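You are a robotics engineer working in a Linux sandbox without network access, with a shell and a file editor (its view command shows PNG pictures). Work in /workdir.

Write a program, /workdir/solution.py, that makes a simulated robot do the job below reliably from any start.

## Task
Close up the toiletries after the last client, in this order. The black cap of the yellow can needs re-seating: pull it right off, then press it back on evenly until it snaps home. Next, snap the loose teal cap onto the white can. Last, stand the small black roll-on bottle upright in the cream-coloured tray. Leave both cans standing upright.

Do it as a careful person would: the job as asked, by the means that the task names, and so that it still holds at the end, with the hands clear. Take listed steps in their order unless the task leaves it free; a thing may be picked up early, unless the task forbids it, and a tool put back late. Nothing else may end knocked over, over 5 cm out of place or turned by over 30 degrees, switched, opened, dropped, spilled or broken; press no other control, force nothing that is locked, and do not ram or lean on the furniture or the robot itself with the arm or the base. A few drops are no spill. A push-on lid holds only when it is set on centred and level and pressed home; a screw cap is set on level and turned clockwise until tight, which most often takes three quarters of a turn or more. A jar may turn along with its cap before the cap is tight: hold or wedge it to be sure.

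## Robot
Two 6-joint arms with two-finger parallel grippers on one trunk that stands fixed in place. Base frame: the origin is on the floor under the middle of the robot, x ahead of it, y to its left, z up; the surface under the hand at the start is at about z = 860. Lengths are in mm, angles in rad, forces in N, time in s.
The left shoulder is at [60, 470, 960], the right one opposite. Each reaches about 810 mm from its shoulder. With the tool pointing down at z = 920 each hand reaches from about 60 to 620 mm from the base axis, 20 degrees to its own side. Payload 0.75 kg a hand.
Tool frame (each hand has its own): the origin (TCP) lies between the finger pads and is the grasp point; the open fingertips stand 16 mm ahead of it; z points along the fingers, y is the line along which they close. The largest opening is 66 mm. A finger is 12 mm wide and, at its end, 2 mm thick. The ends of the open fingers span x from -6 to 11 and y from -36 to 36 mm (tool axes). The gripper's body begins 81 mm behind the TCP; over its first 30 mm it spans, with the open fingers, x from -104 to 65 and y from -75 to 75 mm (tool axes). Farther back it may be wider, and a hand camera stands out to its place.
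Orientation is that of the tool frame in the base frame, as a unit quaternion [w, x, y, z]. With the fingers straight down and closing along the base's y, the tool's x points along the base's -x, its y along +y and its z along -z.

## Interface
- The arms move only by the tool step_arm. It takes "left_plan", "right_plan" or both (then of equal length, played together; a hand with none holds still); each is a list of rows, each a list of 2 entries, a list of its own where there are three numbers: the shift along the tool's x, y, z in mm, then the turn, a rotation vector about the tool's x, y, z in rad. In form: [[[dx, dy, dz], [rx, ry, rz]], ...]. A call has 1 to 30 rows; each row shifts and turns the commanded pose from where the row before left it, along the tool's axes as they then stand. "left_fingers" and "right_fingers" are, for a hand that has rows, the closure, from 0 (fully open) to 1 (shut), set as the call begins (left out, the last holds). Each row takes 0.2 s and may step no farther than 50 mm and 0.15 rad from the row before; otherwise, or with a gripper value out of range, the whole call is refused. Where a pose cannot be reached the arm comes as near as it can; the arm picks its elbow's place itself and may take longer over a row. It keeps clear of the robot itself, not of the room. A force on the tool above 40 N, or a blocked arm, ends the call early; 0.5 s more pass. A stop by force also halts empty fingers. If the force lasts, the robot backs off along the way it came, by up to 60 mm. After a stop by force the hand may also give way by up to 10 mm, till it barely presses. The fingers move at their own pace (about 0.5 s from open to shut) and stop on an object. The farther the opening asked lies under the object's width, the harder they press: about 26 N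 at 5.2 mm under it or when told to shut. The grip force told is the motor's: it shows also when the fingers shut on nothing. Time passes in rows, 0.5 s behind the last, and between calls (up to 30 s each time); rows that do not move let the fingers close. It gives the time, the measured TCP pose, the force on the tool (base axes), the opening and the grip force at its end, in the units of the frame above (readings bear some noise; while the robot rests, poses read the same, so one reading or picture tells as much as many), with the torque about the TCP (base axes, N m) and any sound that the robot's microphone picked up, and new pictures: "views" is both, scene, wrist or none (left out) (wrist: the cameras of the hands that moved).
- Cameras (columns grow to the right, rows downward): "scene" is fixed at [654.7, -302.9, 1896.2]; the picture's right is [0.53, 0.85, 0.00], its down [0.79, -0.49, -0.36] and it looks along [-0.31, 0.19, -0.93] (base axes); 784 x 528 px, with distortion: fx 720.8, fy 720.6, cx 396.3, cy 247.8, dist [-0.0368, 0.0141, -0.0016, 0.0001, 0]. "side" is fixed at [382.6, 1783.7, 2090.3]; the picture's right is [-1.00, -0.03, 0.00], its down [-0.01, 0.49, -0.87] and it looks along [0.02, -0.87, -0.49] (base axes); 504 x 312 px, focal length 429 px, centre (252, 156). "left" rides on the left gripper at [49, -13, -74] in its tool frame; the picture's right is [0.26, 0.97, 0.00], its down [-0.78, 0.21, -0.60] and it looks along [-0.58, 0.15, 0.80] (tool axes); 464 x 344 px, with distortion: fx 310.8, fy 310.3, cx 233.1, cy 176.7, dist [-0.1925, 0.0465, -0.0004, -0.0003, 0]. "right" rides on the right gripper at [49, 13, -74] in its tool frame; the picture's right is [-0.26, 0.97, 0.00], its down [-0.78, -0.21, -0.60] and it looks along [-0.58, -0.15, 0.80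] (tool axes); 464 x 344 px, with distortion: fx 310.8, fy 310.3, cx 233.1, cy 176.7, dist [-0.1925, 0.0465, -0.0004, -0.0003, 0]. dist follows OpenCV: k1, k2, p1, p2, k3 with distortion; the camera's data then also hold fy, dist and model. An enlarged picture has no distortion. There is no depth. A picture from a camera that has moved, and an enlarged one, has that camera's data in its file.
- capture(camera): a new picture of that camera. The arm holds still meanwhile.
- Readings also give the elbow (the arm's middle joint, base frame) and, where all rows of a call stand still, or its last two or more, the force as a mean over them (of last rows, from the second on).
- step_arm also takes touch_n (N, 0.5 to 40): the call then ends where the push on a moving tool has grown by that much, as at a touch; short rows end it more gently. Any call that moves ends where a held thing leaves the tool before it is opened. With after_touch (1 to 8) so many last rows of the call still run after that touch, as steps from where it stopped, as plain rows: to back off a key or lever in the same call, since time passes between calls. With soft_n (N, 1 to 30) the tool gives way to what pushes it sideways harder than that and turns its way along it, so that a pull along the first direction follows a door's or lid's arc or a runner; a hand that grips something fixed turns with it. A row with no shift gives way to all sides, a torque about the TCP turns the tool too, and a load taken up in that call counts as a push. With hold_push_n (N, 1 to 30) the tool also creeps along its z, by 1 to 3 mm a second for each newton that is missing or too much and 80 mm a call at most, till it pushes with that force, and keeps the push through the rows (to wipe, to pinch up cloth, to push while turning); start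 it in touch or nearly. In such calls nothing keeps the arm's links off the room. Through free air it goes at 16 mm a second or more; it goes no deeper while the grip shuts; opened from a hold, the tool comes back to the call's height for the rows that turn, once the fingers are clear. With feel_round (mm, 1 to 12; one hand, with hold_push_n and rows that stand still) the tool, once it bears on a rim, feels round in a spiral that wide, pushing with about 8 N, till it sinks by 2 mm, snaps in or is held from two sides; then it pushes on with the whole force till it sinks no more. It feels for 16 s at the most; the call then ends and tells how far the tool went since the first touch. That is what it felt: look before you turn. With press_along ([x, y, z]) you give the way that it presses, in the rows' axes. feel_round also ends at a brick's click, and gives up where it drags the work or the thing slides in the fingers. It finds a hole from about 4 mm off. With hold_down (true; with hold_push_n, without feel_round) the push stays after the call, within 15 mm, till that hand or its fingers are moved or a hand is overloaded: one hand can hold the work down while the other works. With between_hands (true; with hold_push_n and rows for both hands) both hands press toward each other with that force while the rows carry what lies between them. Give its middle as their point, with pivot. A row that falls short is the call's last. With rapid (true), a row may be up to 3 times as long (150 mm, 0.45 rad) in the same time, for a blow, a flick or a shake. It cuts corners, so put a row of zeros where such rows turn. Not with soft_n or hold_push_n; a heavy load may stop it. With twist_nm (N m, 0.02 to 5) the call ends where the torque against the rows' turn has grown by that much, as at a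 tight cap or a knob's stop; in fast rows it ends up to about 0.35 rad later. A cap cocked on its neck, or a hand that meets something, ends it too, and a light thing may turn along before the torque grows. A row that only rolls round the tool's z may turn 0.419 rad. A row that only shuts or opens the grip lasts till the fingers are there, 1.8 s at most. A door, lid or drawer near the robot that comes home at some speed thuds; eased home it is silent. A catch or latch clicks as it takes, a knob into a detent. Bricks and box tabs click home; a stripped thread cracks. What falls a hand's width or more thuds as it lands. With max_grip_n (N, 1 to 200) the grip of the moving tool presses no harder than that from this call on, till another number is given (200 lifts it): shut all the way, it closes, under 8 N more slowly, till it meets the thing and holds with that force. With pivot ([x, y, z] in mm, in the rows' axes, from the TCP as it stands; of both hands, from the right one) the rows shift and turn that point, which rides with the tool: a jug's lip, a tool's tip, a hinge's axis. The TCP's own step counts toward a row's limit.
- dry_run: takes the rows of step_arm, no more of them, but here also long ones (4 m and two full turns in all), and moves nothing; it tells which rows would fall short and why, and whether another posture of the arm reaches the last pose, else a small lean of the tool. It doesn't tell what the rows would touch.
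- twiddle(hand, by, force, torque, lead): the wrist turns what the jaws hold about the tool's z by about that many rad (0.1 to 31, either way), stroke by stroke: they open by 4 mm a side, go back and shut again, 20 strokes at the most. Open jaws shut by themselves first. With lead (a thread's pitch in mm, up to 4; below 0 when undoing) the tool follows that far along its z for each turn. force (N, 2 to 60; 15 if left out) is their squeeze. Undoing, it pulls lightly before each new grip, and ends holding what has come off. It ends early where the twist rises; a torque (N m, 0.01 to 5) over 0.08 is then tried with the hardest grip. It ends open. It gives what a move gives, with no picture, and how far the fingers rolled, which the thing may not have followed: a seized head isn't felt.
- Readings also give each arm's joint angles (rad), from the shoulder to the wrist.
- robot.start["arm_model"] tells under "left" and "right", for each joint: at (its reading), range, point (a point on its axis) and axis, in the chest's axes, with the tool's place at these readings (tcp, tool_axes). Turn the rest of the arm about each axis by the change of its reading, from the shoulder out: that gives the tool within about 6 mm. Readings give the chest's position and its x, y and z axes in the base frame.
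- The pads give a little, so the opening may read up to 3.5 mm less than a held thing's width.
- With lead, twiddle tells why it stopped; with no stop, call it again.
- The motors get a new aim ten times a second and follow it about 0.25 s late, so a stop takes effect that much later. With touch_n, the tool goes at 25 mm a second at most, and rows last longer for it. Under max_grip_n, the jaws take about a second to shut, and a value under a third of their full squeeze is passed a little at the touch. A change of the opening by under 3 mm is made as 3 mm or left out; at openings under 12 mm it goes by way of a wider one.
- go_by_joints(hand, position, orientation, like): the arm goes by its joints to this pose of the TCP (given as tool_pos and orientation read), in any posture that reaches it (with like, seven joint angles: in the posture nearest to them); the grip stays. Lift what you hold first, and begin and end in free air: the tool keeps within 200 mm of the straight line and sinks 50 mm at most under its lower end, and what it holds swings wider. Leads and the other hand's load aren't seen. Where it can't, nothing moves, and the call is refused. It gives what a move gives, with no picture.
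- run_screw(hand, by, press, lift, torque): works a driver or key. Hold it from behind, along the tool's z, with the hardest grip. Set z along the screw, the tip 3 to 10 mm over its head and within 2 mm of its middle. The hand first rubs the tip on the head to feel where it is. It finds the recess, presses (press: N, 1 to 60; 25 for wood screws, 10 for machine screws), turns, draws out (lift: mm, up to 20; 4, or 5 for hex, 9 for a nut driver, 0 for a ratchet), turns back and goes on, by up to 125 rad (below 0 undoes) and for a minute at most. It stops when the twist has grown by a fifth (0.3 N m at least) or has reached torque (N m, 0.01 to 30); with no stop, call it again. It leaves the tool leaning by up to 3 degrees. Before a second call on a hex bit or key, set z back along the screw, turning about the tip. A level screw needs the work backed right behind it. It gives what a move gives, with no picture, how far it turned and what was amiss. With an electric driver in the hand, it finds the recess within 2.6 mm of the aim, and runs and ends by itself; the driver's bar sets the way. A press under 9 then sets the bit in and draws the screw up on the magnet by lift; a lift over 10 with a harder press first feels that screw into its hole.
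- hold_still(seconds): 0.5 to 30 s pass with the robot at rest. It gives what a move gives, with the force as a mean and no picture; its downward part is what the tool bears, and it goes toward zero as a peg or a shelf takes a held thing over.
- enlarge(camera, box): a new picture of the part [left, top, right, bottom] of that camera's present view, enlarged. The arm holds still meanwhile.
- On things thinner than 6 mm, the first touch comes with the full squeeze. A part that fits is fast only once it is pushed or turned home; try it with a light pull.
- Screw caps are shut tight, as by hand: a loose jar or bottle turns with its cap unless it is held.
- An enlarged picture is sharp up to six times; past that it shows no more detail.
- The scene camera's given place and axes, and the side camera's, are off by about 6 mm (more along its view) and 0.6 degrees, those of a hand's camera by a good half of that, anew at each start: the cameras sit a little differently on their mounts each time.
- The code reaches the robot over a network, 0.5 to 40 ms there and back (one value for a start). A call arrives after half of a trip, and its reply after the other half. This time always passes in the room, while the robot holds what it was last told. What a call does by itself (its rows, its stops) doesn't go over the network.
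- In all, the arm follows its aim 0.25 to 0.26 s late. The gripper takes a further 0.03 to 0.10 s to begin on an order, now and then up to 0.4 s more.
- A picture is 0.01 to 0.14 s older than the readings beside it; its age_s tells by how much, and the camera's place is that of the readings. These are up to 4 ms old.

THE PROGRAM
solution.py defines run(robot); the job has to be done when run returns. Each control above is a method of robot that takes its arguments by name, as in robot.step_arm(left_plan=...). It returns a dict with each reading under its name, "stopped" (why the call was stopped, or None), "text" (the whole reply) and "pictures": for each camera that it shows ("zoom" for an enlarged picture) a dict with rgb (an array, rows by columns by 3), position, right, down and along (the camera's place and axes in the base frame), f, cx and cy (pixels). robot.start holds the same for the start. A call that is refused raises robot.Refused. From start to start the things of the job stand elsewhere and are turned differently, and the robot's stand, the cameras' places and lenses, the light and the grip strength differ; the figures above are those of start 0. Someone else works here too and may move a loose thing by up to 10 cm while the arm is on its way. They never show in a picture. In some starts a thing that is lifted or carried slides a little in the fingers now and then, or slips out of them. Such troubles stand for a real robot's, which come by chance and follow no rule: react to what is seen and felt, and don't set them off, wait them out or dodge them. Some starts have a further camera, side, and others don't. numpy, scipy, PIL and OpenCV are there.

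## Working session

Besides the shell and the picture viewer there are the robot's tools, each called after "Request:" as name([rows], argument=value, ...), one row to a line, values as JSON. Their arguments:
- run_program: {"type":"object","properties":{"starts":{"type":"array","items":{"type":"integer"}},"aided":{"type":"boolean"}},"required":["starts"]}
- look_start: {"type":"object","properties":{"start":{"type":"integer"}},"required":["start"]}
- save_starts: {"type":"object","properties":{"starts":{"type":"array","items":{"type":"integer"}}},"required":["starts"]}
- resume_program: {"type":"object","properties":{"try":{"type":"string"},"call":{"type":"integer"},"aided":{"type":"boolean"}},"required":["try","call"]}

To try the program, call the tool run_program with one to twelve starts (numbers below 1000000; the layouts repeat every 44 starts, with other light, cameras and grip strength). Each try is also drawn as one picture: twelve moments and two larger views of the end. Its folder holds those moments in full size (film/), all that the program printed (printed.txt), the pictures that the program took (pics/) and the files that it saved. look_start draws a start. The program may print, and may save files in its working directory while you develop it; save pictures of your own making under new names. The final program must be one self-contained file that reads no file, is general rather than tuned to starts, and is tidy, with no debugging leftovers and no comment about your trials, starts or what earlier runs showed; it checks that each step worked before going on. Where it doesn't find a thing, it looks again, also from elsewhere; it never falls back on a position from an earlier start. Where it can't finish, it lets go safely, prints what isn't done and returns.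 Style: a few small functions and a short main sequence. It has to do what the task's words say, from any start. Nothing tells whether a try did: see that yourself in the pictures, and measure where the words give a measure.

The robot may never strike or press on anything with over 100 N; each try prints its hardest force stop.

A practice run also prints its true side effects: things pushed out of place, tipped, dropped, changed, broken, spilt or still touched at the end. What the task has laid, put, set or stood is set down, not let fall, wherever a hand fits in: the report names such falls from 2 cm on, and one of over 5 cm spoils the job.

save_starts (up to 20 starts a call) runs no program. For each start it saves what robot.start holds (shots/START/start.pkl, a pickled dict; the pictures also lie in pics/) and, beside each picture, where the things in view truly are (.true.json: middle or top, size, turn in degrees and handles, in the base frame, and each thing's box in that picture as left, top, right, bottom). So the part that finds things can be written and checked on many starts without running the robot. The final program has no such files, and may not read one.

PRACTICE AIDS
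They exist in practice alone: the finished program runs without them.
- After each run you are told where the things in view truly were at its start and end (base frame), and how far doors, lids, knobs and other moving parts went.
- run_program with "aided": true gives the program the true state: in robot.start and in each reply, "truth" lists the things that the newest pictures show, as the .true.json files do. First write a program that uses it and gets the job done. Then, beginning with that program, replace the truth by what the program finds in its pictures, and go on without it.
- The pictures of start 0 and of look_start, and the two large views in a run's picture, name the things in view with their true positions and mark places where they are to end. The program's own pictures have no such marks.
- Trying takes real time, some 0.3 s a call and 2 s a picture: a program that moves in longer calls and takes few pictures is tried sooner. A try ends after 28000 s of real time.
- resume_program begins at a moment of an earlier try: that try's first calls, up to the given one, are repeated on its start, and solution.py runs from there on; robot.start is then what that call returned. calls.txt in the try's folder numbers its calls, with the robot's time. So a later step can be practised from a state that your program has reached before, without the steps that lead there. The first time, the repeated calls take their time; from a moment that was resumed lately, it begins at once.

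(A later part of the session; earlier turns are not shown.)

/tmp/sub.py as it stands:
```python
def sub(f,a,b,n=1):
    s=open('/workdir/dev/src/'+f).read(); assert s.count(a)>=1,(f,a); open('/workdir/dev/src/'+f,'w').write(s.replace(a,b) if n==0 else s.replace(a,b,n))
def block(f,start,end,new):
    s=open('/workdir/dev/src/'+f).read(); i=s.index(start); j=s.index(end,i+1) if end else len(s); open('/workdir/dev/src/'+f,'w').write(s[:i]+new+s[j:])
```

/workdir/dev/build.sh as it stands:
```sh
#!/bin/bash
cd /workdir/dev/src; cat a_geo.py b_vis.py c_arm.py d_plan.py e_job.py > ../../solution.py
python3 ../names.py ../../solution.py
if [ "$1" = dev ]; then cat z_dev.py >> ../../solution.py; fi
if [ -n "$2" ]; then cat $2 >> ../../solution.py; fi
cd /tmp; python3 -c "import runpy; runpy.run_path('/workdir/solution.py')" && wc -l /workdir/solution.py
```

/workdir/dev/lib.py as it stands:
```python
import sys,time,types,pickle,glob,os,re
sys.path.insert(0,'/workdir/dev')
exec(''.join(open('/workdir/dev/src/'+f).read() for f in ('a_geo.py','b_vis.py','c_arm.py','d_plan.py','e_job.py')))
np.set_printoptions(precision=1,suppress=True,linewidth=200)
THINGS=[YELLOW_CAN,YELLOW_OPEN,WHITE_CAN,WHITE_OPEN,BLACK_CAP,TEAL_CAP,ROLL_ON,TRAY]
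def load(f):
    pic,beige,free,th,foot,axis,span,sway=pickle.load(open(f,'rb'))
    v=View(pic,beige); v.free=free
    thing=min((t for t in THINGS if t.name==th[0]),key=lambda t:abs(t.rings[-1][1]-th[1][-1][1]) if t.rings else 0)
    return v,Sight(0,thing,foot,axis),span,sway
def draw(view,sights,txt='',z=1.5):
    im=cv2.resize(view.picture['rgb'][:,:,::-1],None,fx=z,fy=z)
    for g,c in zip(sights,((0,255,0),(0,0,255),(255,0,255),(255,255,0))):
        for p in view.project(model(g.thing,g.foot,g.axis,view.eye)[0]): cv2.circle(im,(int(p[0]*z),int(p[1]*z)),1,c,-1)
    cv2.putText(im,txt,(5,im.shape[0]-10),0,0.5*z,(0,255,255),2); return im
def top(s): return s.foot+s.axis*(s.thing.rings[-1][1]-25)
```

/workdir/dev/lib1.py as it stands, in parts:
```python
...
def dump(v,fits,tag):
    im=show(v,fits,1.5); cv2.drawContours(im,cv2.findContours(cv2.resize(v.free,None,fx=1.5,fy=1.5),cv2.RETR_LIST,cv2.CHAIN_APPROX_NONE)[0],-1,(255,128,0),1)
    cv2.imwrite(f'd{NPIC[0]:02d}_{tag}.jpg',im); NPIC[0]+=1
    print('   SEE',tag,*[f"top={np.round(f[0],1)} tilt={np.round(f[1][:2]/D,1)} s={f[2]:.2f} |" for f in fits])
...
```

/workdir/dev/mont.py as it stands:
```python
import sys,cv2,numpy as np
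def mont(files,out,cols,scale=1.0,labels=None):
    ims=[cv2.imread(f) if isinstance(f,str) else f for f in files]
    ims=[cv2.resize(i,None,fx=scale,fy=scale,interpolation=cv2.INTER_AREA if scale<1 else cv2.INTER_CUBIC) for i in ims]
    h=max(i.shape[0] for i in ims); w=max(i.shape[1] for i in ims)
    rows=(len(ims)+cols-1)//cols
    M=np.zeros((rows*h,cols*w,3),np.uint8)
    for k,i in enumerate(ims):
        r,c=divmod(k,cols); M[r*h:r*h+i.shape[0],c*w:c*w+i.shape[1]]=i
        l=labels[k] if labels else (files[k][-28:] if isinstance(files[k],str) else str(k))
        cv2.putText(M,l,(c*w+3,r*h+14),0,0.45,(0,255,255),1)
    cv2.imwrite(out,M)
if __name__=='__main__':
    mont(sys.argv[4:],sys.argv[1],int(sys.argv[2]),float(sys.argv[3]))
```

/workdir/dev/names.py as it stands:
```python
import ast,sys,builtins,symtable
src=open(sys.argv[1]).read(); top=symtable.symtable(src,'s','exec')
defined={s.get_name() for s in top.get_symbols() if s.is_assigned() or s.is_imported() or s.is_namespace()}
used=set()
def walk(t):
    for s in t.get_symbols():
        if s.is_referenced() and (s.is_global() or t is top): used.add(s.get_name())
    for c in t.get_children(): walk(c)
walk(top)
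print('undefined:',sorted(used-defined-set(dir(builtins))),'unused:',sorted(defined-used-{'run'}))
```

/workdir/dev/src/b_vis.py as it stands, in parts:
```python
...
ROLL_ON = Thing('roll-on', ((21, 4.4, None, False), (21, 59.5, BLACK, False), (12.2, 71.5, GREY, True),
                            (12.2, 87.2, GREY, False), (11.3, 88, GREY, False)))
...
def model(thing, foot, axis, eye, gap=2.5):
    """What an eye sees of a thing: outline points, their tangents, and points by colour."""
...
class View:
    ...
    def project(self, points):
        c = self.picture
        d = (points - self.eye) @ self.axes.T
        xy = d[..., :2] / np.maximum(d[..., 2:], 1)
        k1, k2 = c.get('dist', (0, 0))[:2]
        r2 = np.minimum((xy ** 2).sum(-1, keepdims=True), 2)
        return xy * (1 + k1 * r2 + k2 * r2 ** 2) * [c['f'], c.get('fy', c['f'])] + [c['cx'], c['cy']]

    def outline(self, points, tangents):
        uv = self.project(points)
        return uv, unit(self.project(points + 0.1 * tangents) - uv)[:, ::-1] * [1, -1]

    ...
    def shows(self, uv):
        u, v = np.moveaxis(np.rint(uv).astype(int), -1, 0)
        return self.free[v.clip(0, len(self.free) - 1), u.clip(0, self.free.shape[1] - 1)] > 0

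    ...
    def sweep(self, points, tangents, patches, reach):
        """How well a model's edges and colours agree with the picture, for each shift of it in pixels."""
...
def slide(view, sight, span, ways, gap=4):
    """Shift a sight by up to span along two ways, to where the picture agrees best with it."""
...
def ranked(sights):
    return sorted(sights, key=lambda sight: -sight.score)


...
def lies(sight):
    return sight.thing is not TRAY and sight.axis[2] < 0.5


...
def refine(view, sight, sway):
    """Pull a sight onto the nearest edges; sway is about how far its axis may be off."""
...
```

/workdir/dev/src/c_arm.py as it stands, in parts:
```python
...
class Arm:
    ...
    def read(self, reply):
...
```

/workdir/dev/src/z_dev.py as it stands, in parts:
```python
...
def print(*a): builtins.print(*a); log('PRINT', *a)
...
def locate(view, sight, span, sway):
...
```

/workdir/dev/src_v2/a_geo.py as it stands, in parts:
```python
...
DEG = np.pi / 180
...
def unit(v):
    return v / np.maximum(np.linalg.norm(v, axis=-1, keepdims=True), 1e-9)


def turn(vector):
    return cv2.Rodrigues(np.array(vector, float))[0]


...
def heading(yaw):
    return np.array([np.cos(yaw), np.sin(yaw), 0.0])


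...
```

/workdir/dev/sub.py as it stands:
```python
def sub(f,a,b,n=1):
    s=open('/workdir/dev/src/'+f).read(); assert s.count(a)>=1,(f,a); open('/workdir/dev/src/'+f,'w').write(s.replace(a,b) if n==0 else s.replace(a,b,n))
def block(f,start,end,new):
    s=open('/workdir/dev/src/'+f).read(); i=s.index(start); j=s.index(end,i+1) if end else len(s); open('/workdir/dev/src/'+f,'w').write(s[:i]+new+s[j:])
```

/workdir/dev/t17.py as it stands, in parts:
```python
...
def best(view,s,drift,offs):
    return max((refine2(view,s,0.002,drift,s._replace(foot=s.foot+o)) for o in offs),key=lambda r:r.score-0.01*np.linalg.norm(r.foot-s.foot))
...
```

```bash
cd /workdir; dev/build.sh dev; grep -h "SEE d.* roll-on" runs/02[0-7]_*/out.txt | wc -l; for f in runs/02[0-7]_*/out.txt; do echo -n "$(basename $(dirname $f)): "; grep "SEE d.* roll-on" $f | sed -E 's/.*SEE d([0-9]+) roll-on s=([0-9.]+).*/\1:\2/' | tr '\n' ' '; echo; done | cut -c1-260 | head -70
```

```text
undefined: [] unused: []
1289 /workdir/solution.py
386
020_start12: 
022_start20: 
022_start23: 
022_start28: 
022_start42: 
022_start9: 
023_start1: 42:0.66 43:0.64 44:0.66 45:0.65 46:0.67 47:0.66 48:0.66 49:0.66 
023_start17: 28:0.59 29:0.55 30:0.53 31:0.54 32:0.55 33:0.60 34:0.65 35:0.59 36:0.59 
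023_start20: 58:0.70 59:0.63 60:0.63 61:0.64 62:0.65 63:0.64 64:0.67 65:0.66 
023_start23: 68:0.60 69:0.57 70:0.52 71:0.66 72:0.62 73:0.72 74:0.69 75:0.70 
023_start28: 14:0.66 15:0.60 16:0.55 17:0.63 18:0.61 19:0.67 20:0.67 21:0.66 
023_start36: 37:0.69 38:0.62 39:0.66 40:0.69 41:0.73 42:0.74 43:0.74 44:0.74 
023_start41: 28:0.62 29:0.58 30:0.53 31:0.65 32:0.68 33:0.65 34:0.69 35:0.69 
023_start7: 45:0.63 46:0.61 47:0.66 48:0.68 49:0.68 50:0.63 51:0.65 52:0.65 
024_start45: 26:0.67 27:0.63 28:0.60 29:0.67 30:0.73 
024_start58: 25:0.71 26:0.61 27:0.61 28:0.67 29:0.67 
024_start64: 38:0.67 39:0.63 40:0.61 41:0.69 42:0.67 
024_start65: 32:0.70 33:0.67 34:0.65 35:0.69 36:0.69 
024_start66: 26:0.62 27:0.63 28:0.58 29:0.71 30:0.47 31:0.70 
024_start67: 31:0.55 32:0.56 33:0.53 34:0.63 35:0.65 
024_start68: 25:0.68 26:0.61 27:0.55 28:0.69 29:0.70 
024_start69: 25:0.69 26:0.69 27:0.60 28:0.70 29:0.73 
024_start70: 26:0.68 27:0.55 28:0.56 29:0.67 30:0.74 
024_start72: 
024_start85: 26:0.63 27:0.59 28:0.54 29:0.67 30:0.67 
024_start86: 32:0.68 33:0.62 34:0.57 35:0.66 36:0.66 
025_start0: 00:0.63 01:0.62 02:0.63 03:0.64 04:0.56 05:0.54 06:0.44 07:0.68 08:0.64 09:0.67 10:0.54 11:0.53 12:0.41 13:0.63 14:0.58 15:0.57 16:0.52 17:0.55 18:0.41 19:0.46 20:0.40 21:0.40 22:0.67 23:0.60 24:0.60 25:0.66 26:0.66 
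025_start1: 00:0.67 01:0.64 02:0.60 03:0.69 04:0.70 05:0.61 06:0.63 07:0.63 08:0.65 09:0.71 10:0.64 11:0.59 12:0.72 13:0.70 
025_start11: 00:0.57 01:0.60 02:0.61 03:0.64 04:0.64 05:0.61 06:0.61 07:0.53 08:0.64 09:0.63 10:0.59 11:0.55 12:0.62 13:0.66 
025_start24: 00:0.72 01:0.69 02:0.56 03:0.67 04:0.65 05:0.64 06:0.63 07:0.68 08:0.73 09:0.70 10:0.64 11:0.69 12:0.69 13:0.67 
025_start4: 00:0.70 01:0.63 02:0.58 03:0.70 04:0.71 05:0.33 06:0.72 07:0.69 08:0.61 09:0.66 10:0.62 11:0.71 12:0.63 13:0.63 14:0.70 15:0.68 
025_start8: 00:0.67 01:0.58 02:0.57 03:0.71 
026_start68: 00:0.67 01:0.59 02:0.65 03:0.69 04:0.63 05:0.64 06:0.64 07:0.67 08:0.59 09:0.60 10:0.68 11:0.68 
027_start0: 00:0.63 01:0.62 02:0.63 03:0.63 04:0.56 05:0.56 06:0.64 07:0.61 08:0.69 09:0.67 10:0.66 11:0.61 12:0.66 
027_start13: 00:0.66 01:0.63 02:0.59 03:0.65 04:0.58 05:0.51 06:0.45 07:0.58 08:0.51 09:0.48 10:0.57 11:0.51 12:0.47 13:0.57 14:0.53 15:0.46 16:0.57 17:0.51 18:0.47 19:0.58 20:0.50 21:0.46 22:0.57 23:0.49 24:0.44 
027_start16: 00:0.68 01:0.57 02:0.57 03:0.67 04:0.54 05:0.49 06:0.45 07:0.50 08:0.50 09:0.44 10:0.44 11:0.48 12:0.47 13:0.48 14:0.50 15:0.53 16:0.54 17:0.51 18:0.53 19:0.49 20:0.50 21:0.49 22:0.37 23:0.47 24:0.44 25:0.34 26:0.45 
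027_start2: 00:0.70 01:0.65 02:0.60 03:0.66 04:0.49 05:0.42 06:0.52 07:0.54 08:0.45 09:0.48 10:0.36 11:0.52 12:0.34 13:0.38 14:0.35 15:0.36 16:0.56 17:0.56 18:0.48 19:0.48 20:0.38 21:0.37 22:0.33 23:0.34 24:0.46 25:0.52 26:0.48 27:0.57 28:0.49 29:0.42 30:0.46 
027_start27: 00:0.47 
027_start35: 00:0.65 01:0.59 02:0.59 03:0.68 04:0.61 05:0.61 06:0.51 07:0.54 08:0.46 09:0.51 10:0.42 11:0.47 12:0.43 13:0.46 14:0.51 15:0.57 16:0.58 17:0.53 18:0.46 19:0.46 20:0.47 21:0.44 22:0.66 23:0.65 24:0.55 25:0.60 26:0.63 27:0.67 28:0.70 29:0.64 30:0.60
027_start5: 00:0.69 01:0.64 02:0.64 03:0.66 
027_start8: 00:0.69 01:0.67 02:0.54 03:0.65 04:0.57 05:0.47 06:0.56 07:0.45 08:0.58 09:0.47 10:0.60 11:0.47 12:0.56 13:0.47 14:0.59 15:0.47 16:0.56 17:0.48 
```

```bash
cd /workdir; python3 dev/mont.py /tmp/m.png 3 0.75 runs/027_start27/d00.jpg runs/027_start13/d06.jpg runs/024_start66/d30.jpg runs/025_start0/d06.jpg runs/027_start16/d04.jpg runs/027_start35/d10.jpg; cat runs/027_start27/out.txt | cut -c1-200 | head -20
```

```text
      TRUE Y(465,-92,z860,t0) W(535,116,z860,t0) Ro(323,-507,z860,t0) Bc(465,-92,z1011,t0) Tr(418,-257,z860,t0) Tc(440,180,z860,t0)
  1 _j.jump                t=2 r [  61.2 -181.6 1171.3] q5=1.93 F=[-0. 14. 12.] w=66.0 e=[ 1.2  3.4 -2.4]
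  2 _j.jump                t=3 r [  60.  -182.1 1148. ] q5=1.85 F=[ 1. 14. 10.] w=66.0 e=[-0.   2.9 -2. ]
  3 _j.jump                t=5 l [  60.9  183.6 1170. ] q5=1.92 F=[ 1. 11. -9.] w=66.0 e=[ 0.9 -1.4 -0.6]
  4 _j.jump                t=6 l [  59.5  182.4 1148.4] q5=1.85 F=[  0. -14.  10.] w=66.0 e=[-0.5 -2.6 -1.6]
   SURVEY yellow can* [ 478. -105.] 0.61 | roll-on [ 334. -530.] 0.56 | tray [ 431. -276.] 0.54 | white can [546. 102.] 0.49 | teal cap [451. 167.] 0.71 |
   PLAN plan_transfer (26.9 (right h42/y-12/p90 h42/y28/p90))
  6 _j.jump                t=13 r [ 247.6 -510.4 1048.8] q5=1.58 F=[12. -2.  7.] w=66.0 e=[ 1.8  0.4 -1.2]
  7 _j.jump                t=15 r [ 247.3 -511.   933.1] q5=1.15 F=[-1. -1.  7.] w=66.0 e=[ 1.5 -0.2  1.1]
      SEE d00 roll-on s=0.47 top=[ 333.6 -496.9  916.1] d=[-0.1 33.2 -6.9] tilt=[ 2.5 -1.7]
Traceback (most recent call last):
  File "solution.py", line 1285, in run
    try: _run(_Robot(robot))
         ~~~~^^^^^^^^^^^^^^^
  File "solution.py", line 1300, in _run
    arm = cell.arms[hand]; seen = take(cell, arm, bottle, pick); lift(cell, arm, 75)
                                  ~~~~^^^^^^^^^^^^^^^^^^^^^^^^^
  File "solution.py", line 902, in take
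    sight = close_in(cell, arm, sight, grip)
  File "solution.py", line 887, in close_in
```

View /tmp/m.png

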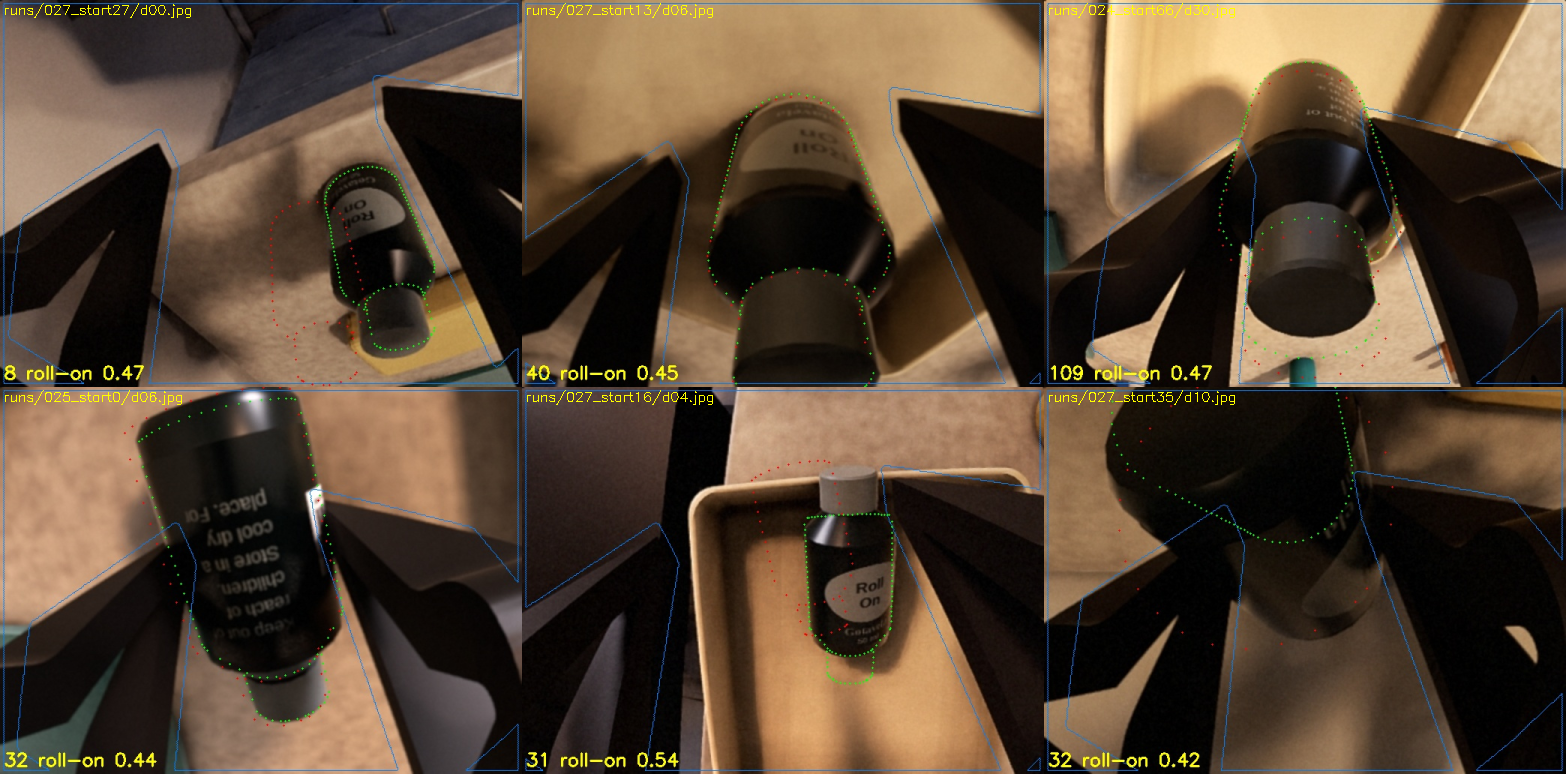

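```bash
cd /workdir; cat > /tmp/a.py <<'E'
exec(open('/workdir/dev/lib.py').read())
view,sight,span,sway=load('/workdir/runs/027_start27/v00.pkl')
tp = sight.thing.rings[-1][1] - 25
centre = sight.foot + tp * sight.axis
ray = unit(centre - view.eye)
axes = [turn(ray * roll) @ sight.axis for roll in np.arange(-5, 6) * 0.035 if abs(roll) <= 1.5 * sway]
ims=[]
for depth in np.linspace(-span, span, 2 * int(span / 5) + 3):
    g=ranked(slide(view, sight._replace(foot=centre + ray * depth - tp * axis, axis=axis), span, view.axes[:2], 2.5) for axis in axes)[0]
    r=refine(view,g,sway)
    print('%.0f %.2f %.2f'%(depth,g.score,r.score), top(g), top(r), r.axis[:2]/DEG, np.linalg.norm(top(r)-view.eye).round())
im=cv2.resize(view.picture['rgb'][100:344,230:430,::-1],None,fx=4,fy=4,interpolation=cv2.INTER_CUBIC)
im=(255*(im/255.)**0.6).astype(np.uint8)
s=locate(view,sight,span,sway)
for p in view.project(model(*s[1:],view.eye)[0]): cv2.circle(im,(int((p[0]-230+.5)*4),int((p[1]-100+.5)*4)),2,(0,255,0),-1)
cv2.imwrite('/tmp/m.png',im)
E
python3 /tmp/a.py
```

```text
-45 0.14 0.34 [ 292.2 -495.   935.2] [ 289.6 -495.2  937.1] [-1.2  1.9] 113.0
-40 0.14 0.33 [ 296.  -495.2  932.5] [ 289.9 -495.4  936.9] [-1.2  2.3] 113.0
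-36 0.15 0.32 [ 302.4 -488.9  929.4] [ 296.7 -489.2  933.1] [-1.2 -3.6] 121.0
-32 0.18 0.32 [ 306.5 -493.9  928.7] [ 310.8 -494.1  925.6] [0.4 5.9] 137.0
-27 0.22 0.34 [ 311.6 -493.2  926.6] [ 317.  -494.6  924.7] [-1.8  2.7] 142.0
-22 0.29 0.42 [ 316.9 -493.2  924.9] [ 324.2 -494.4  921.5] [-0.6  1.3] 150.0
-18 0.44 0.44 [ 321.3 -492.   922.3] [ 327.  -493.6  917.3] [-0.6  2. ] 154.0
-14 0.52 0.42 [ 325.4 -492.7  920. ] [ 331.4 -495.1  915. ] [2.9 0.4] 159.0
-9 0.49 0.47 [ 329.5 -493.1  917.7] [ 332.8 -496.4  914. ] [ 4.  -1.2] 161.0
-4 0.41 0.47 [ 333.6 -493.6  915.4] [ 333.6 -496.9  916.1] [ 2.5 -1.7] 161.0
0 0.33 0.47 [ 339.5 -492.9  913.9] [ 348.4 -495.6  906.2] [ 3.2 -2.6] 178.0
4 0.31 0.47 [ 344.3 -492.3  911.6] [ 352.1 -495.2  904.3] [ 2.9 -2.5] 182.0
9 0.30 0.40 [ 349.1 -491.6  909.4] [ 352.2 -495.1  906.3] [ 2.2 -2.2] 181.0
14 0.28 0.41 [ 353.7 -491.5  907.2] [ 353.2 -494.   906.1] [1.5 5.8] 182.0
18 0.26 0.38 [ 358.3 -491.3  905. ] [ 368.9 -494.2  896.4] [0.  0.9] 201.0
22 0.25 0.36 [ 362.9 -491.1  902.9] [ 365.3 -492.4  900.1] [0.2 3.1] 196.0
27 0.23 0.35 [ 366.6 -490.6  899.9] [ 366.  -492.3  899.9] [0.5 3.1] 196.0
32 0.22 0.45 [ 365.9 -490.   894. ] [ 379.4 -490.8  883.2] [1.2 3.8] 217.0
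36 0.20 0.45 [ 369.6 -490.1  891.3] [ 379.7 -490.7  883.2] [1.6 4. ] 217.0
40 0.17 0.45 [ 372.2 -491.1  888.2] [ 379.6 -491.1  883. ] [0.5 3. ] 217.0
45 0.16 0.39 [ 380.6 -508.   894.5] [ 380.  -509.9  895.1] [-1.6  1.8] 211.0
```

View /tmp/m.png

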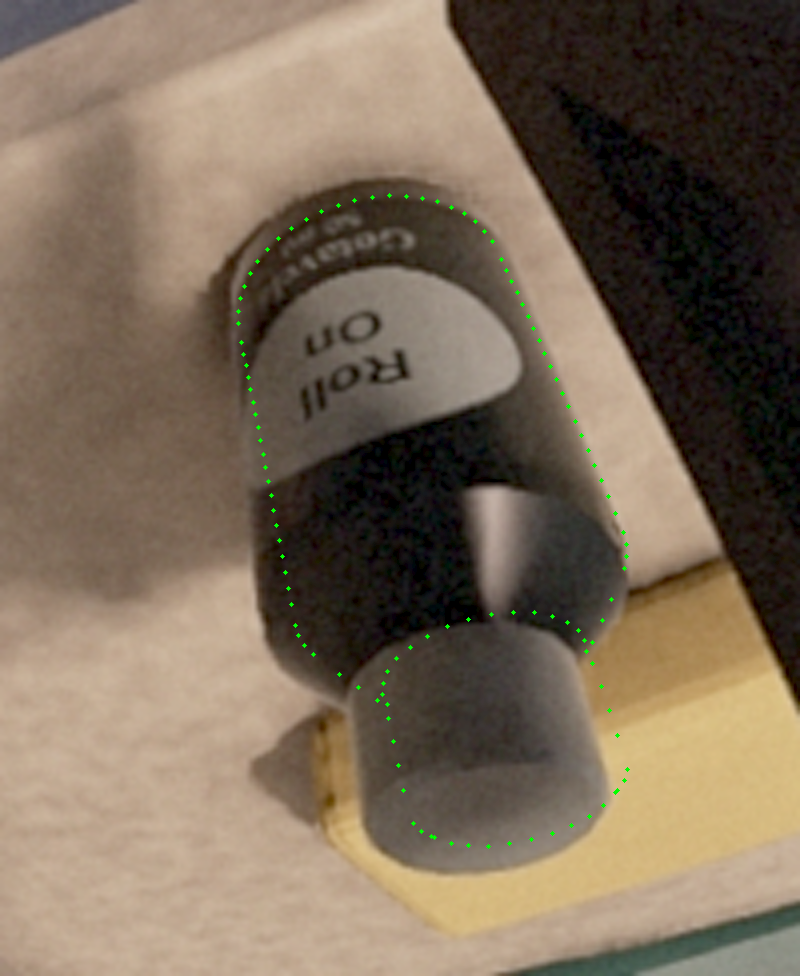

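```bash
cd /workdir; cat > /tmp/a.py <<'E'
exec(open('/workdir/dev/lib.py').read())
view,sight,span,sway=load('/workdir/runs/027_start27/v00.pkl')
tp = sight.thing.rings[-1][1] - 25
centre = sight.foot + tp * sight.axis
ray = unit(centre - view.eye)
axes = [turn(ray * roll) @ sight.axis for roll in np.arange(-8, 9) * 0.035]
ims=[]
for depth in (-22,-18,-14,-9):
    gs=[slide(view, sight._replace(foot=centre + ray * depth - tp * axis, axis=axis), span, view.axes[:2], 2.5) for axis in axes]
    print(np.array([g.score*100 for g in gs]).round())
    g=ranked(gs)[0]
    r=refine(view,g,sway)
    print('%.0f %.2f %.2f'%(depth,g.score,r.score), top(g), g.axis[:2]/DEG, top(r), r.axis[:2]/DEG, np.linalg.norm(top(r)-view.eye).round())
    im=cv2.resize(view.picture['rgb'][120:344,260:410,::-1],None,fx=2.5,fy=2.5,interpolation=cv2.INTER_CUBIC)
    im=(255*(im/255.)**0.6).astype(np.uint8)
    for s,c in ((g,(0,0,255)),(r,(0,255,0))):
        for p in view.project(model(*s[1:],view.eye)[0]): cv2.circle(im,(int((p[0]-260+.5)*2.5),int((p[1]-120+.5)*2.5)),1,c,-1)
    ims.append(im)
cv2.imwrite('/tmp/m.png',np.hstack(ims))
E
python3 /tmp/a.py
```

```text
[19. 22. 25. 27. 31. 33. 31. 29. 25. 23. 21. 18. 16. 14. 13. 11. 11.]
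-22 0.33 0.39 [ 317.1 -492.7  924.4] [1.3 4.9] [ 324.2 -494.2  921.7] [0.  3.4] 150.0
[21. 25. 29. 32. 38. 43. 44. 38. 32. 27. 24. 21. 18. 15. 14. 13. 11.]
-18 0.44 0.44 [ 321.3 -492.   922.3] [0.9 3.3] [ 327.  -493.6  917.3] [-0.6  2. ] 154.0
[25. 29. 33. 38. 46. 50. 52. 45. 37. 30. 26. 23. 20. 17. 15. 13. 11.]
-14 0.52 0.41 [ 325.  -492.6  920.3] [0.9 3.3] [ 329.4 -496.1  918.1] [ 3.  -0.7] 156.0
[24. 27. 31. 36. 43. 48. 49. 43. 34. 27. 24. 22. 18. 17. 15. 13. 12.]
-9 0.49 0.47 [ 329.5 -493.1  917.7] [0.9 3.3] [ 332.8 -496.4  914. ] [ 4.  -1.2] 161.0
```

View /tmp/m.png

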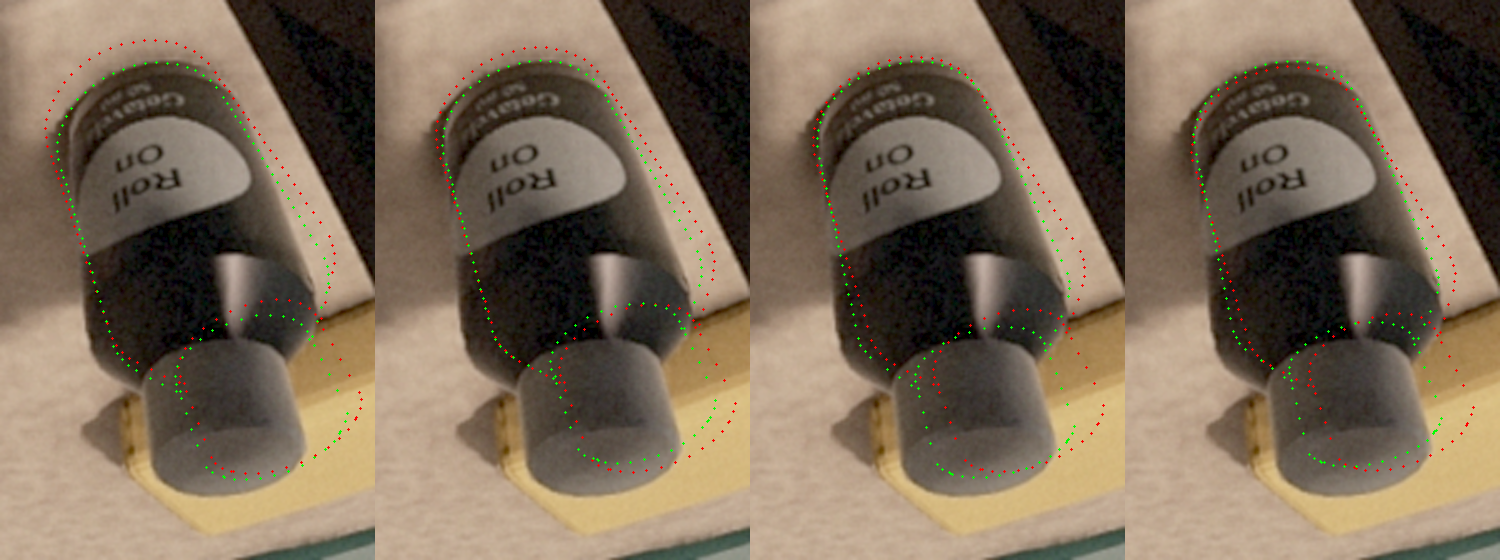

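```bash
cd /workdir; cat > /tmp/p.py <<'E'
exec(open('/workdir/dev/sub.py').read())
block('b_vis.py','def locate(',None,'''def guesses(view, sight, span, sway):
    """For each distance from the camera, the place and lean of a thing that match best."""
    top = sight.thing.rings[-1][1] - 25
    centre = sight.foot + top * sight.axis
    ray = unit(centre - view.eye)
    axes = [turn(ray * roll) @ sight.axis for roll in np.arange(-5, 6) * 0.035 if abs(roll) <= 1.5 * sway]
    return [ranked(slide(view, sight._replace(foot=centre + ray * depth - top * axis, axis=axis), span, view.axes[:2], 2.5)
                   for axis in axes)[0] for depth in np.linspace(-span, span, 2 * int(span / 5) + 3)]


def locate(view, sight, span, sway):
    """Find a thing in a close view, within span of where it is expected and about sway of its lean."""
    rough = guesses(view, sight, span, sway)
    if span > 15:  # a long shift changes the outline
        rough += guesses(view, sight._replace(foot=ranked(rough)[0].foot), 15, sway)
    return ranked(refine(view, guess, sway) for guess in rough)[0]
''')
E
python3 /tmp/p.py
cat > dev/t30.py <<'E'
exec(open('/workdir/dev/lib.py').read())
def extra(view,s):
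    pts,tan,patches=model(*s[1:],view.eye)
    uv,n=view.outline(pts,tan); seen=view.shows(uv)
    e,c=view.sweep(pts,tan,patches,0)
    vis=sum(view.shows(view.project(p)).sum() for _,p in patches); tot=sum(len(p) for _,p in patches)
    return float(e[0,0])*len(uv)/(seen.sum()+6), float(np.ravel(c)[0])*tot/(vis+1), int(seen.sum())
part=int(sys.argv[1]); out=[]
fs=sorted(glob.glob('/workdir/runs/02[3-7]_*/v*.pkl'))
rng=np.random.default_rng(part)
for k,f in enumerate(fs):
    if k%2!=part: continue
    view,sight,span,sway=load(f)
    if sight.thing is not ROLL_ON and span<12 and k%6>1: continue
    s=locate(view,sight,span,sway)
    row=[f,sight.thing.name,len(sight.thing.rings),span,lies(sight),s.score,*extra(view,s),top(s)-top(sight)]
    # negative: the expected place is off by 2.2 spans + 15
    a=rng.uniform(0,6.28); g=s._replace(foot=s.foot+heading(a)*(span*1.6+rng.uniform(15,50)),axis=sight.axis)
    try: n=locate(view,g,span,sway); row+=[n.score,*extra(view,n),np.linalg.norm(top(n)-top(s))]
    except Exception as e: row+=[0,0,0,0,999]; print('ERR',f,e)
    out.append(row)
pickle.dump(out,open(f'/tmp/t30_{part}.pkl','wb'))
E
ls runs/02[3-7]_*/v*.pkl | wc -l; (OMP_NUM_THREADS=1 timeout 560 python3 dev/t30.py 0 & OMP_NUM_THREADS=1 timeout 560 python3 dev/t30.py 1; wait) 2>&1 | head; ls -la /tmp/t30*
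```

```text
1033
ERR /workdir/runs/023_start17/v32.pkl attempt to get argmin of an empty sequence
ERR /workdir/runs/023_start23/v27.pkl attempt to get argmin of an empty sequence
ERR /workdir/runs/023_start23/v29.pkl attempt to get argmin of an empty sequence
ERR /workdir/runs/023_start23/v35.pkl attempt to get argmin of an empty sequence
ERR /workdir/runs/023_start20/v04.pkl attempt to get argmin of an empty sequence
ERR /workdir/runs/023_start23/v24.pkl attempt to get argmin of an empty sequence
ERR /workdir/runs/023_start36/v08.pkl attempt to get argmin of an empty sequence
ERR /workdir/runs/025_start0/v19.pkl attempt to get argmin of an empty sequence
ERR /workdir/runs/027_start2/v09.pkl attempt to get argmin of an empty sequence
ERR /workdir/runs/027_start2/v19.pkl attempt to get argmin of an empty sequence
-rw-r--r-- 1 agent agent 95812 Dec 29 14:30 /tmp/t30_0.pkl
-rw-r--r-- 1 agent agent 94746 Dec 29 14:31 /tmp/t30_1.pkl
```

```bash
cd /workdir; cat > /tmp/a.py <<'E'
import pickle,numpy as np,cv2
R=pickle.load(open('/tmp/t30_0.pkl','rb'))+pickle.load(open('/tmp/t30_1.pkl','rb'))
im=np.full((800,1600,3),255,np.uint8)
for j,(xi,yi) in enumerate(((0,1),(1,2))):
    for t in np.arange(0,1.01,.1):
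        cv2.line(im,(int(j*800+t*780),0),(int(j*800+t*780),780),(220,220,220)); cv2.line(im,(j*800,int(780-t*780)),(j*800+780,int(780-t*780)),(220,220,220))
    for r in R:
        pos=r[5:9]; neg=r[10:14]
        if r[14]>12: cv2.circle(im,(int(j*800+neg[xi]*780),int(780-neg[yi]*780)),2,(0,0,255),-1)
    for r in R:
        pos=r[5:9]
        normal = '023_' in r[0] or '024_' in r[0]
        cv2.circle(im,(int(j*800+pos[xi]*780),int(780-pos[yi]*780)),3,((0,160,0) if r[1]!='roll-on' else (255,0,0)) if normal else (200,200,0),-1 if normal else 1)
cv2.imwrite('/tmp/m.png',im)
print([ (r[0][-20:],round(r[5],2),round(r[6],2)) for r in R if '027_start27' in r[0]])
E
python3 /tmp/a.py
```

```text
[('/027_start27/v00.pkl', 0.7, np.float64(0.57))]
```

View /tmp/m.png

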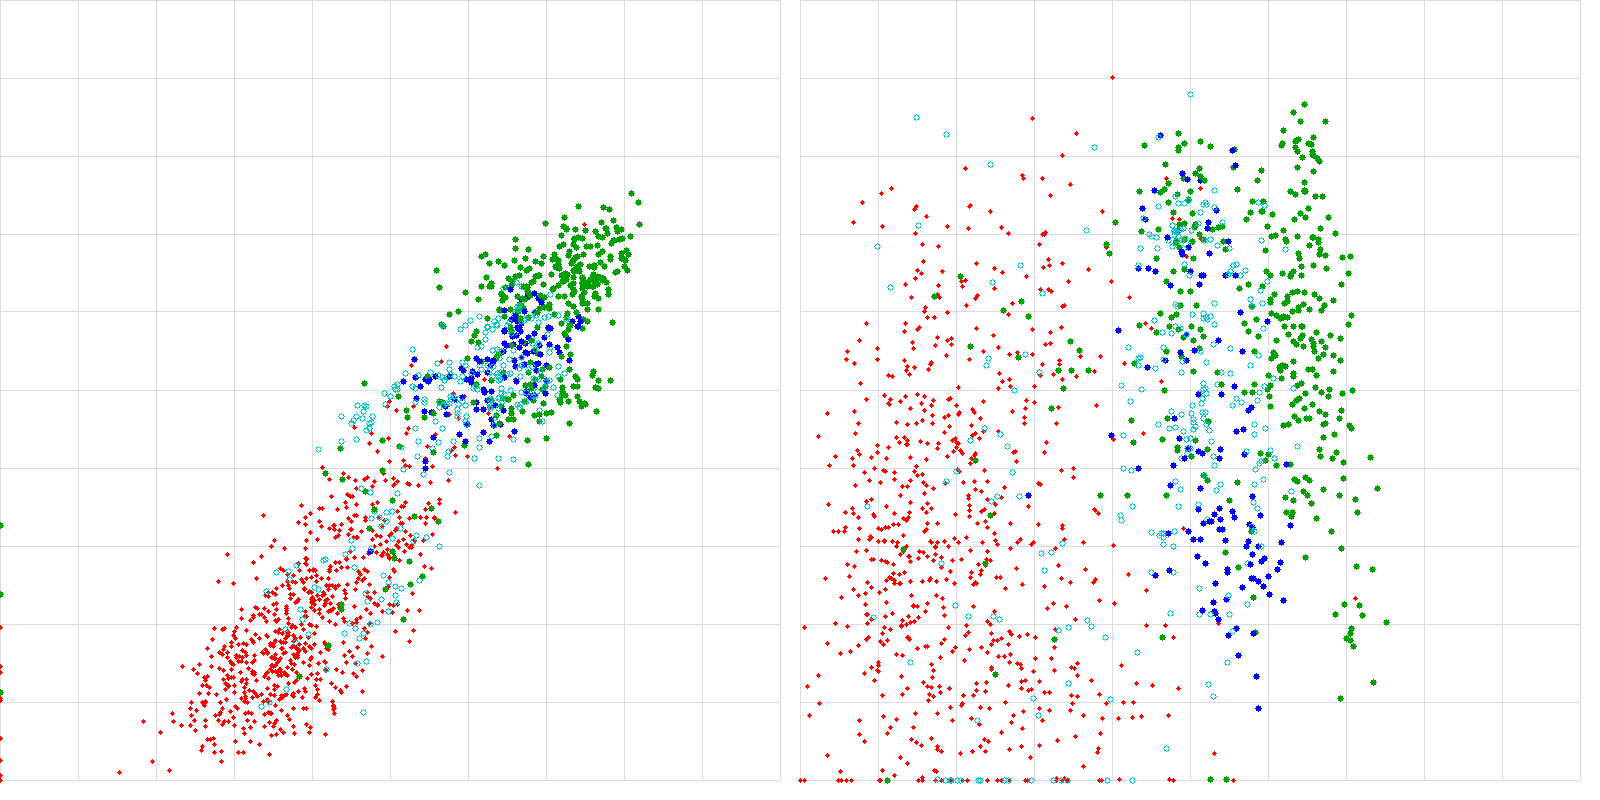

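```bash
cd /workdir; cat > /tmp/a.py <<'E'
exec(open('/workdir/dev/lib.py').read())
R=pickle.load(open('/tmp/t30_0.pkl','rb'))+pickle.load(open('/tmp/t30_1.pkl','rb'))
sel=sorted([r for r in R if ('023_' in r[0] or '024_' in r[0]) and r[6]<0.43 and r[5]>0.45],key=lambda r:-r[6])
print(len(sel))
ims=[]
for r in sel[:30]:
    view,sight,span,sway=load(r[0]); s=locate(view,sight,span,sway)
    ims.append(cv2.resize(draw(view,[s],'%s %d %.2f %.2f n%d'%(r[0][-18:-4].replace('start',''),span,r[5],r[6],r[8]),1),(310,230),interpolation=cv2.INTER_AREA))
while len(ims)%5: ims.append(ims[0]*0)
cv2.imwrite('/tmp/m.png',np.vstack([np.hstack(ims[i:i+5]) for i in range(0,len(ims),5)]))
print([(r[0][-18:-4],r[1],r[3],round(r[10],2),round(float(r[11]),2),r[13],round(r[14])) for r in R if r[14]>12 and r[11]>0.42])
E
python3 /tmp/a.py
```

```text
22
[('023_start1/v18', 'yellow can', 45, 0.58, 0.47, 155, 52), ('23_start20/v05', 'yellow can', 45, 0.52, 0.45, 172, 18), ('23_start23/v49', 'yellow can', 45, 0.66, 0.51, 208, 51), ('23_start23/v51', 'yellow can', 7, 0.57, 0.54, 23, 43), ('023_start7/v00', 'yellow can', 45, 0.63, 0.48, 165, 41), ('023_start7/v04', 'yellow can', 45, 0.45, 0.45, 117, 79), ('023_start7/v08', 'yellow can', 28, 0.51, 0.47, 66, 55), ('24_start66/v00', 'yellow can', 45, 0.48, 0.44, 122, 78), ('24_start67/v00', 'yellow can', 45, 0.62, 0.51, 178, 77), ('24_start85/v02', 'yellow can', 7, 0.5, 0.49, 103, 59), ('24_start86/v01', 'yellow can', 12, 0.47, 0.43, 146, 52), ('27_start16/v07', 'roll-on', 24, 0.5, 0.48, 15, 103), ('23_start17/v13', 'white can', 45, 0.75, 0.71, 27, 128), ('23_start20/v00', 'yellow can', 45, 0.63, 0.47, 146, 107), ('23_start23/v32', 'black cap', 28, 0.48, 0.42, 17, 66), ('23_start23/v36', 'yellow can', 45, 0.58, 0.43, 147, 77), ('23_start23/v52', 'yellow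 can', 4, 0.53, 0.53, 16, 39), ('23_start28/v04', 'yellow can', 28, 0.56, 0.47, 98, 86), ('23_start36/v00', 'yellow can', 45, 0.58, 0.5, 167, 46), ('24_start45/v00', 'yellow can', 45, 0.63, 0.49, 201, 137), ('24_start64/v05', 'yellow can', 7, 0.5, 0.44, 88, 46), ('24_start64/v29', 'white can', 20, 0.65, 0.44, 58, 69), ('24_start66/v01', 'yellow can', 12, 0.59, 0.46, 215, 50), ('24_start69/v01', 'yellow can', 12, 0.55, 0.43, 41, 66), ('24_start70/v03', 'yellow can', 45, 0.56, 0.44, 180, 33), ('24_start72/v00', 'yellow can', 45, 0.58, 0.42, 157, 27), ('24_start72/v04', 'yellow can', 12, 0.52, 0.44, 83, 50), ('24_start86/v02', 'yellow can', 7, 0.57, 0.56, 20, 59), ('24_start86/v16', 'yellow can', 12, 0.53, 0.48, 139, 68), ('027_start2/v35', 'roll-on', 24, 0.6, 0.49, 39, 79)]
```

View /tmp/m.png

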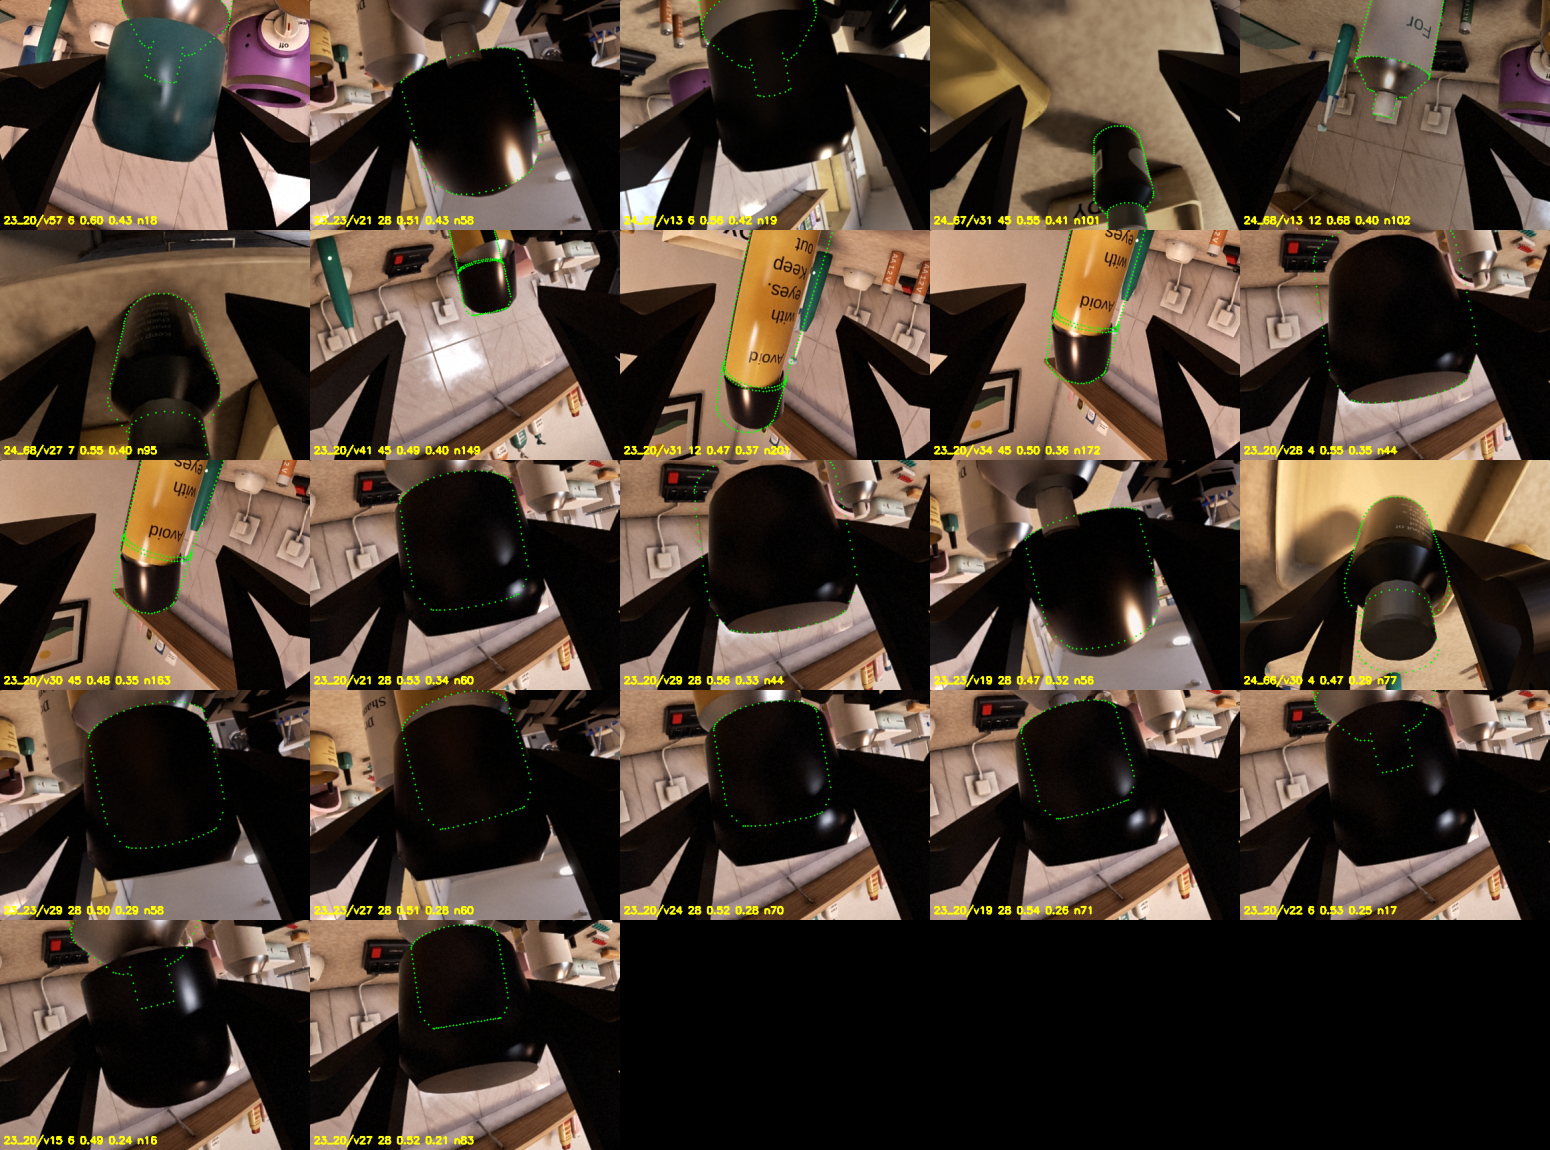

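```bash
cd /workdir; cat > /tmp/a.py <<'E'
import pickle,numpy as np
R=pickle.load(open('/tmp/t30_0.pkl','rb'))+pickle.load(open('/tmp/t30_1.pkl','rb'))
from collections import defaultdict
D=defaultdict(list);N=defaultdict(list)
for r in R:
    if '023_start20' in r[0] or '023_start23' in r[0] or '027_start16' in r[0] or '027_start2/' in r[0] or '027_start35' in r[0]: continue
    D[r[1],r[2],r[3],bool(r[4])].append((r[5]+2*r[6])/3)
    if r[14]>12: N[r[1],r[2],r[3],bool(r[4])].append((r[10]+2*r[11])/3)
np.set_printoptions(precision=2,linewidth=200)
for k in sorted(D): print(k,len(D[k]),np.sort(D[k])[:4],'med %.2f'%np.median(D[k]),'neg',np.sort(N[k])[::-1][:3])
E
python3 /tmp/a.py
```

```text
('black cap', 3, 4, False) 19 [0.66 0.66 0.66 0.67] med 0.71 neg [0.4  0.29 0.28]
('roll-on', 5, 4, False) 85 [0.35 0.48 0.5  0.52] med 0.60 neg [0.36 0.32 0.32]
('roll-on', 5, 4, True) 12 [0.42 0.44 0.48 0.49] med 0.51 neg [0.33 0.31 0.29]
('roll-on', 5, 7, False) 41 [0.45 0.46 0.46 0.46] med 0.53 neg [0.31 0.29 0.29]
('roll-on', 5, 12, False) 41 [0.48 0.49 0.5  0.5 ] med 0.53 neg [0.41 0.36 0.33]
('roll-on', 5, 12, True) 17 [0.17 0.45 0.46 0.46] med 0.49 neg [0.38 0.36 0.29]
('roll-on', 5, 24, False) 9 [0.3  0.3  0.33 0.44] med 0.51 neg [0.43 0.42 0.42]
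('roll-on', 5, 24, True) 2 [0.56 0.58] med 0.57 neg [0.34 0.18]
('roll-on', 5, 28, False) 1 [0.53] med 0.53 neg [0.]
('roll-on', 5, 45, False) 42 [0.45 0.49 0.49 0.5 ] med 0.55 neg [0.45 0.43 0.42]
('roll-on', 5, 45, True) 17 [0.5  0.51 0.51 0.51] med 0.52 neg [0.41 0.4  0.32]
('teal cap', 3, 4, False) 23 [0.66 0.68 0.7  0.7 ] med 0.71 neg [0.35 0.32 0.31]
('teal cap', 3, 7, False) 2 [0.61 0.64] med 0.63 neg [0.25 0.13]
('teal cap', 3, 12, False) 16 [0.63 0.64 0.66 0.66] med 0.68 neg [0.39 0.37 0.36]
('teal cap', 3, 24, False) 1 [0.72] med 0.72 neg [0.24]
('teal cap', 3, 45, False) 16 [0.65 0.66 0.67 0.67] med 0.68 neg [0.42 0.41 0.4 ]
('white can', 5, 6, False) 7 [0.52 0.56 0.57 0.58] med 0.58 neg [0.24 0.22 0.22]
('white can', 5, 7, False) 7 [0.53 0.53 0.54 0.55] med 0.55 neg [0.36 0.3  0.28]
('white can', 5, 12, False) 20 [0.5  0.53 0.53 0.54] med 0.57 neg [0.36 0.33 0.31]
('white can', 5, 20, False) 16 [0.53 0.55 0.55 0.56] med 0.57 neg [0.51 0.41 0.35]
('white can', 5, 45, False) 20 [0.51 0.52 0.52 0.53] med 0.57 neg [0.72 0.43 0.38]
('yellow can', 5, 4, False) 7 [0.58 0.65 0.68 0.69] med 0.69 neg [0.36 0.34 0.28]
('yellow can', 5, 6, False) 14 [0.22 0.4  0.47 0.48] med 0.57 neg [0.3  0.26 0.26]
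('yellow can', 5, 7, False) 13 [0.59 0.61 0.63 0.63] med 0.67 neg [0.56 0.49 0.46]
('yellow can', 5, 12, False) 51 [0.57 0.6  0.62 0.62] med 0.66 neg [0.51 0.5  0.47]
('yellow can', 5, 28, False) 3 [0.58 0.62 0.62] med 0.62 neg [0.5  0.48 0.  ]
('yellow can', 5, 45, False) 51 [0.56 0.59 0.6  0.62] med 0.65 neg [0.55 0.54 0.53]
```

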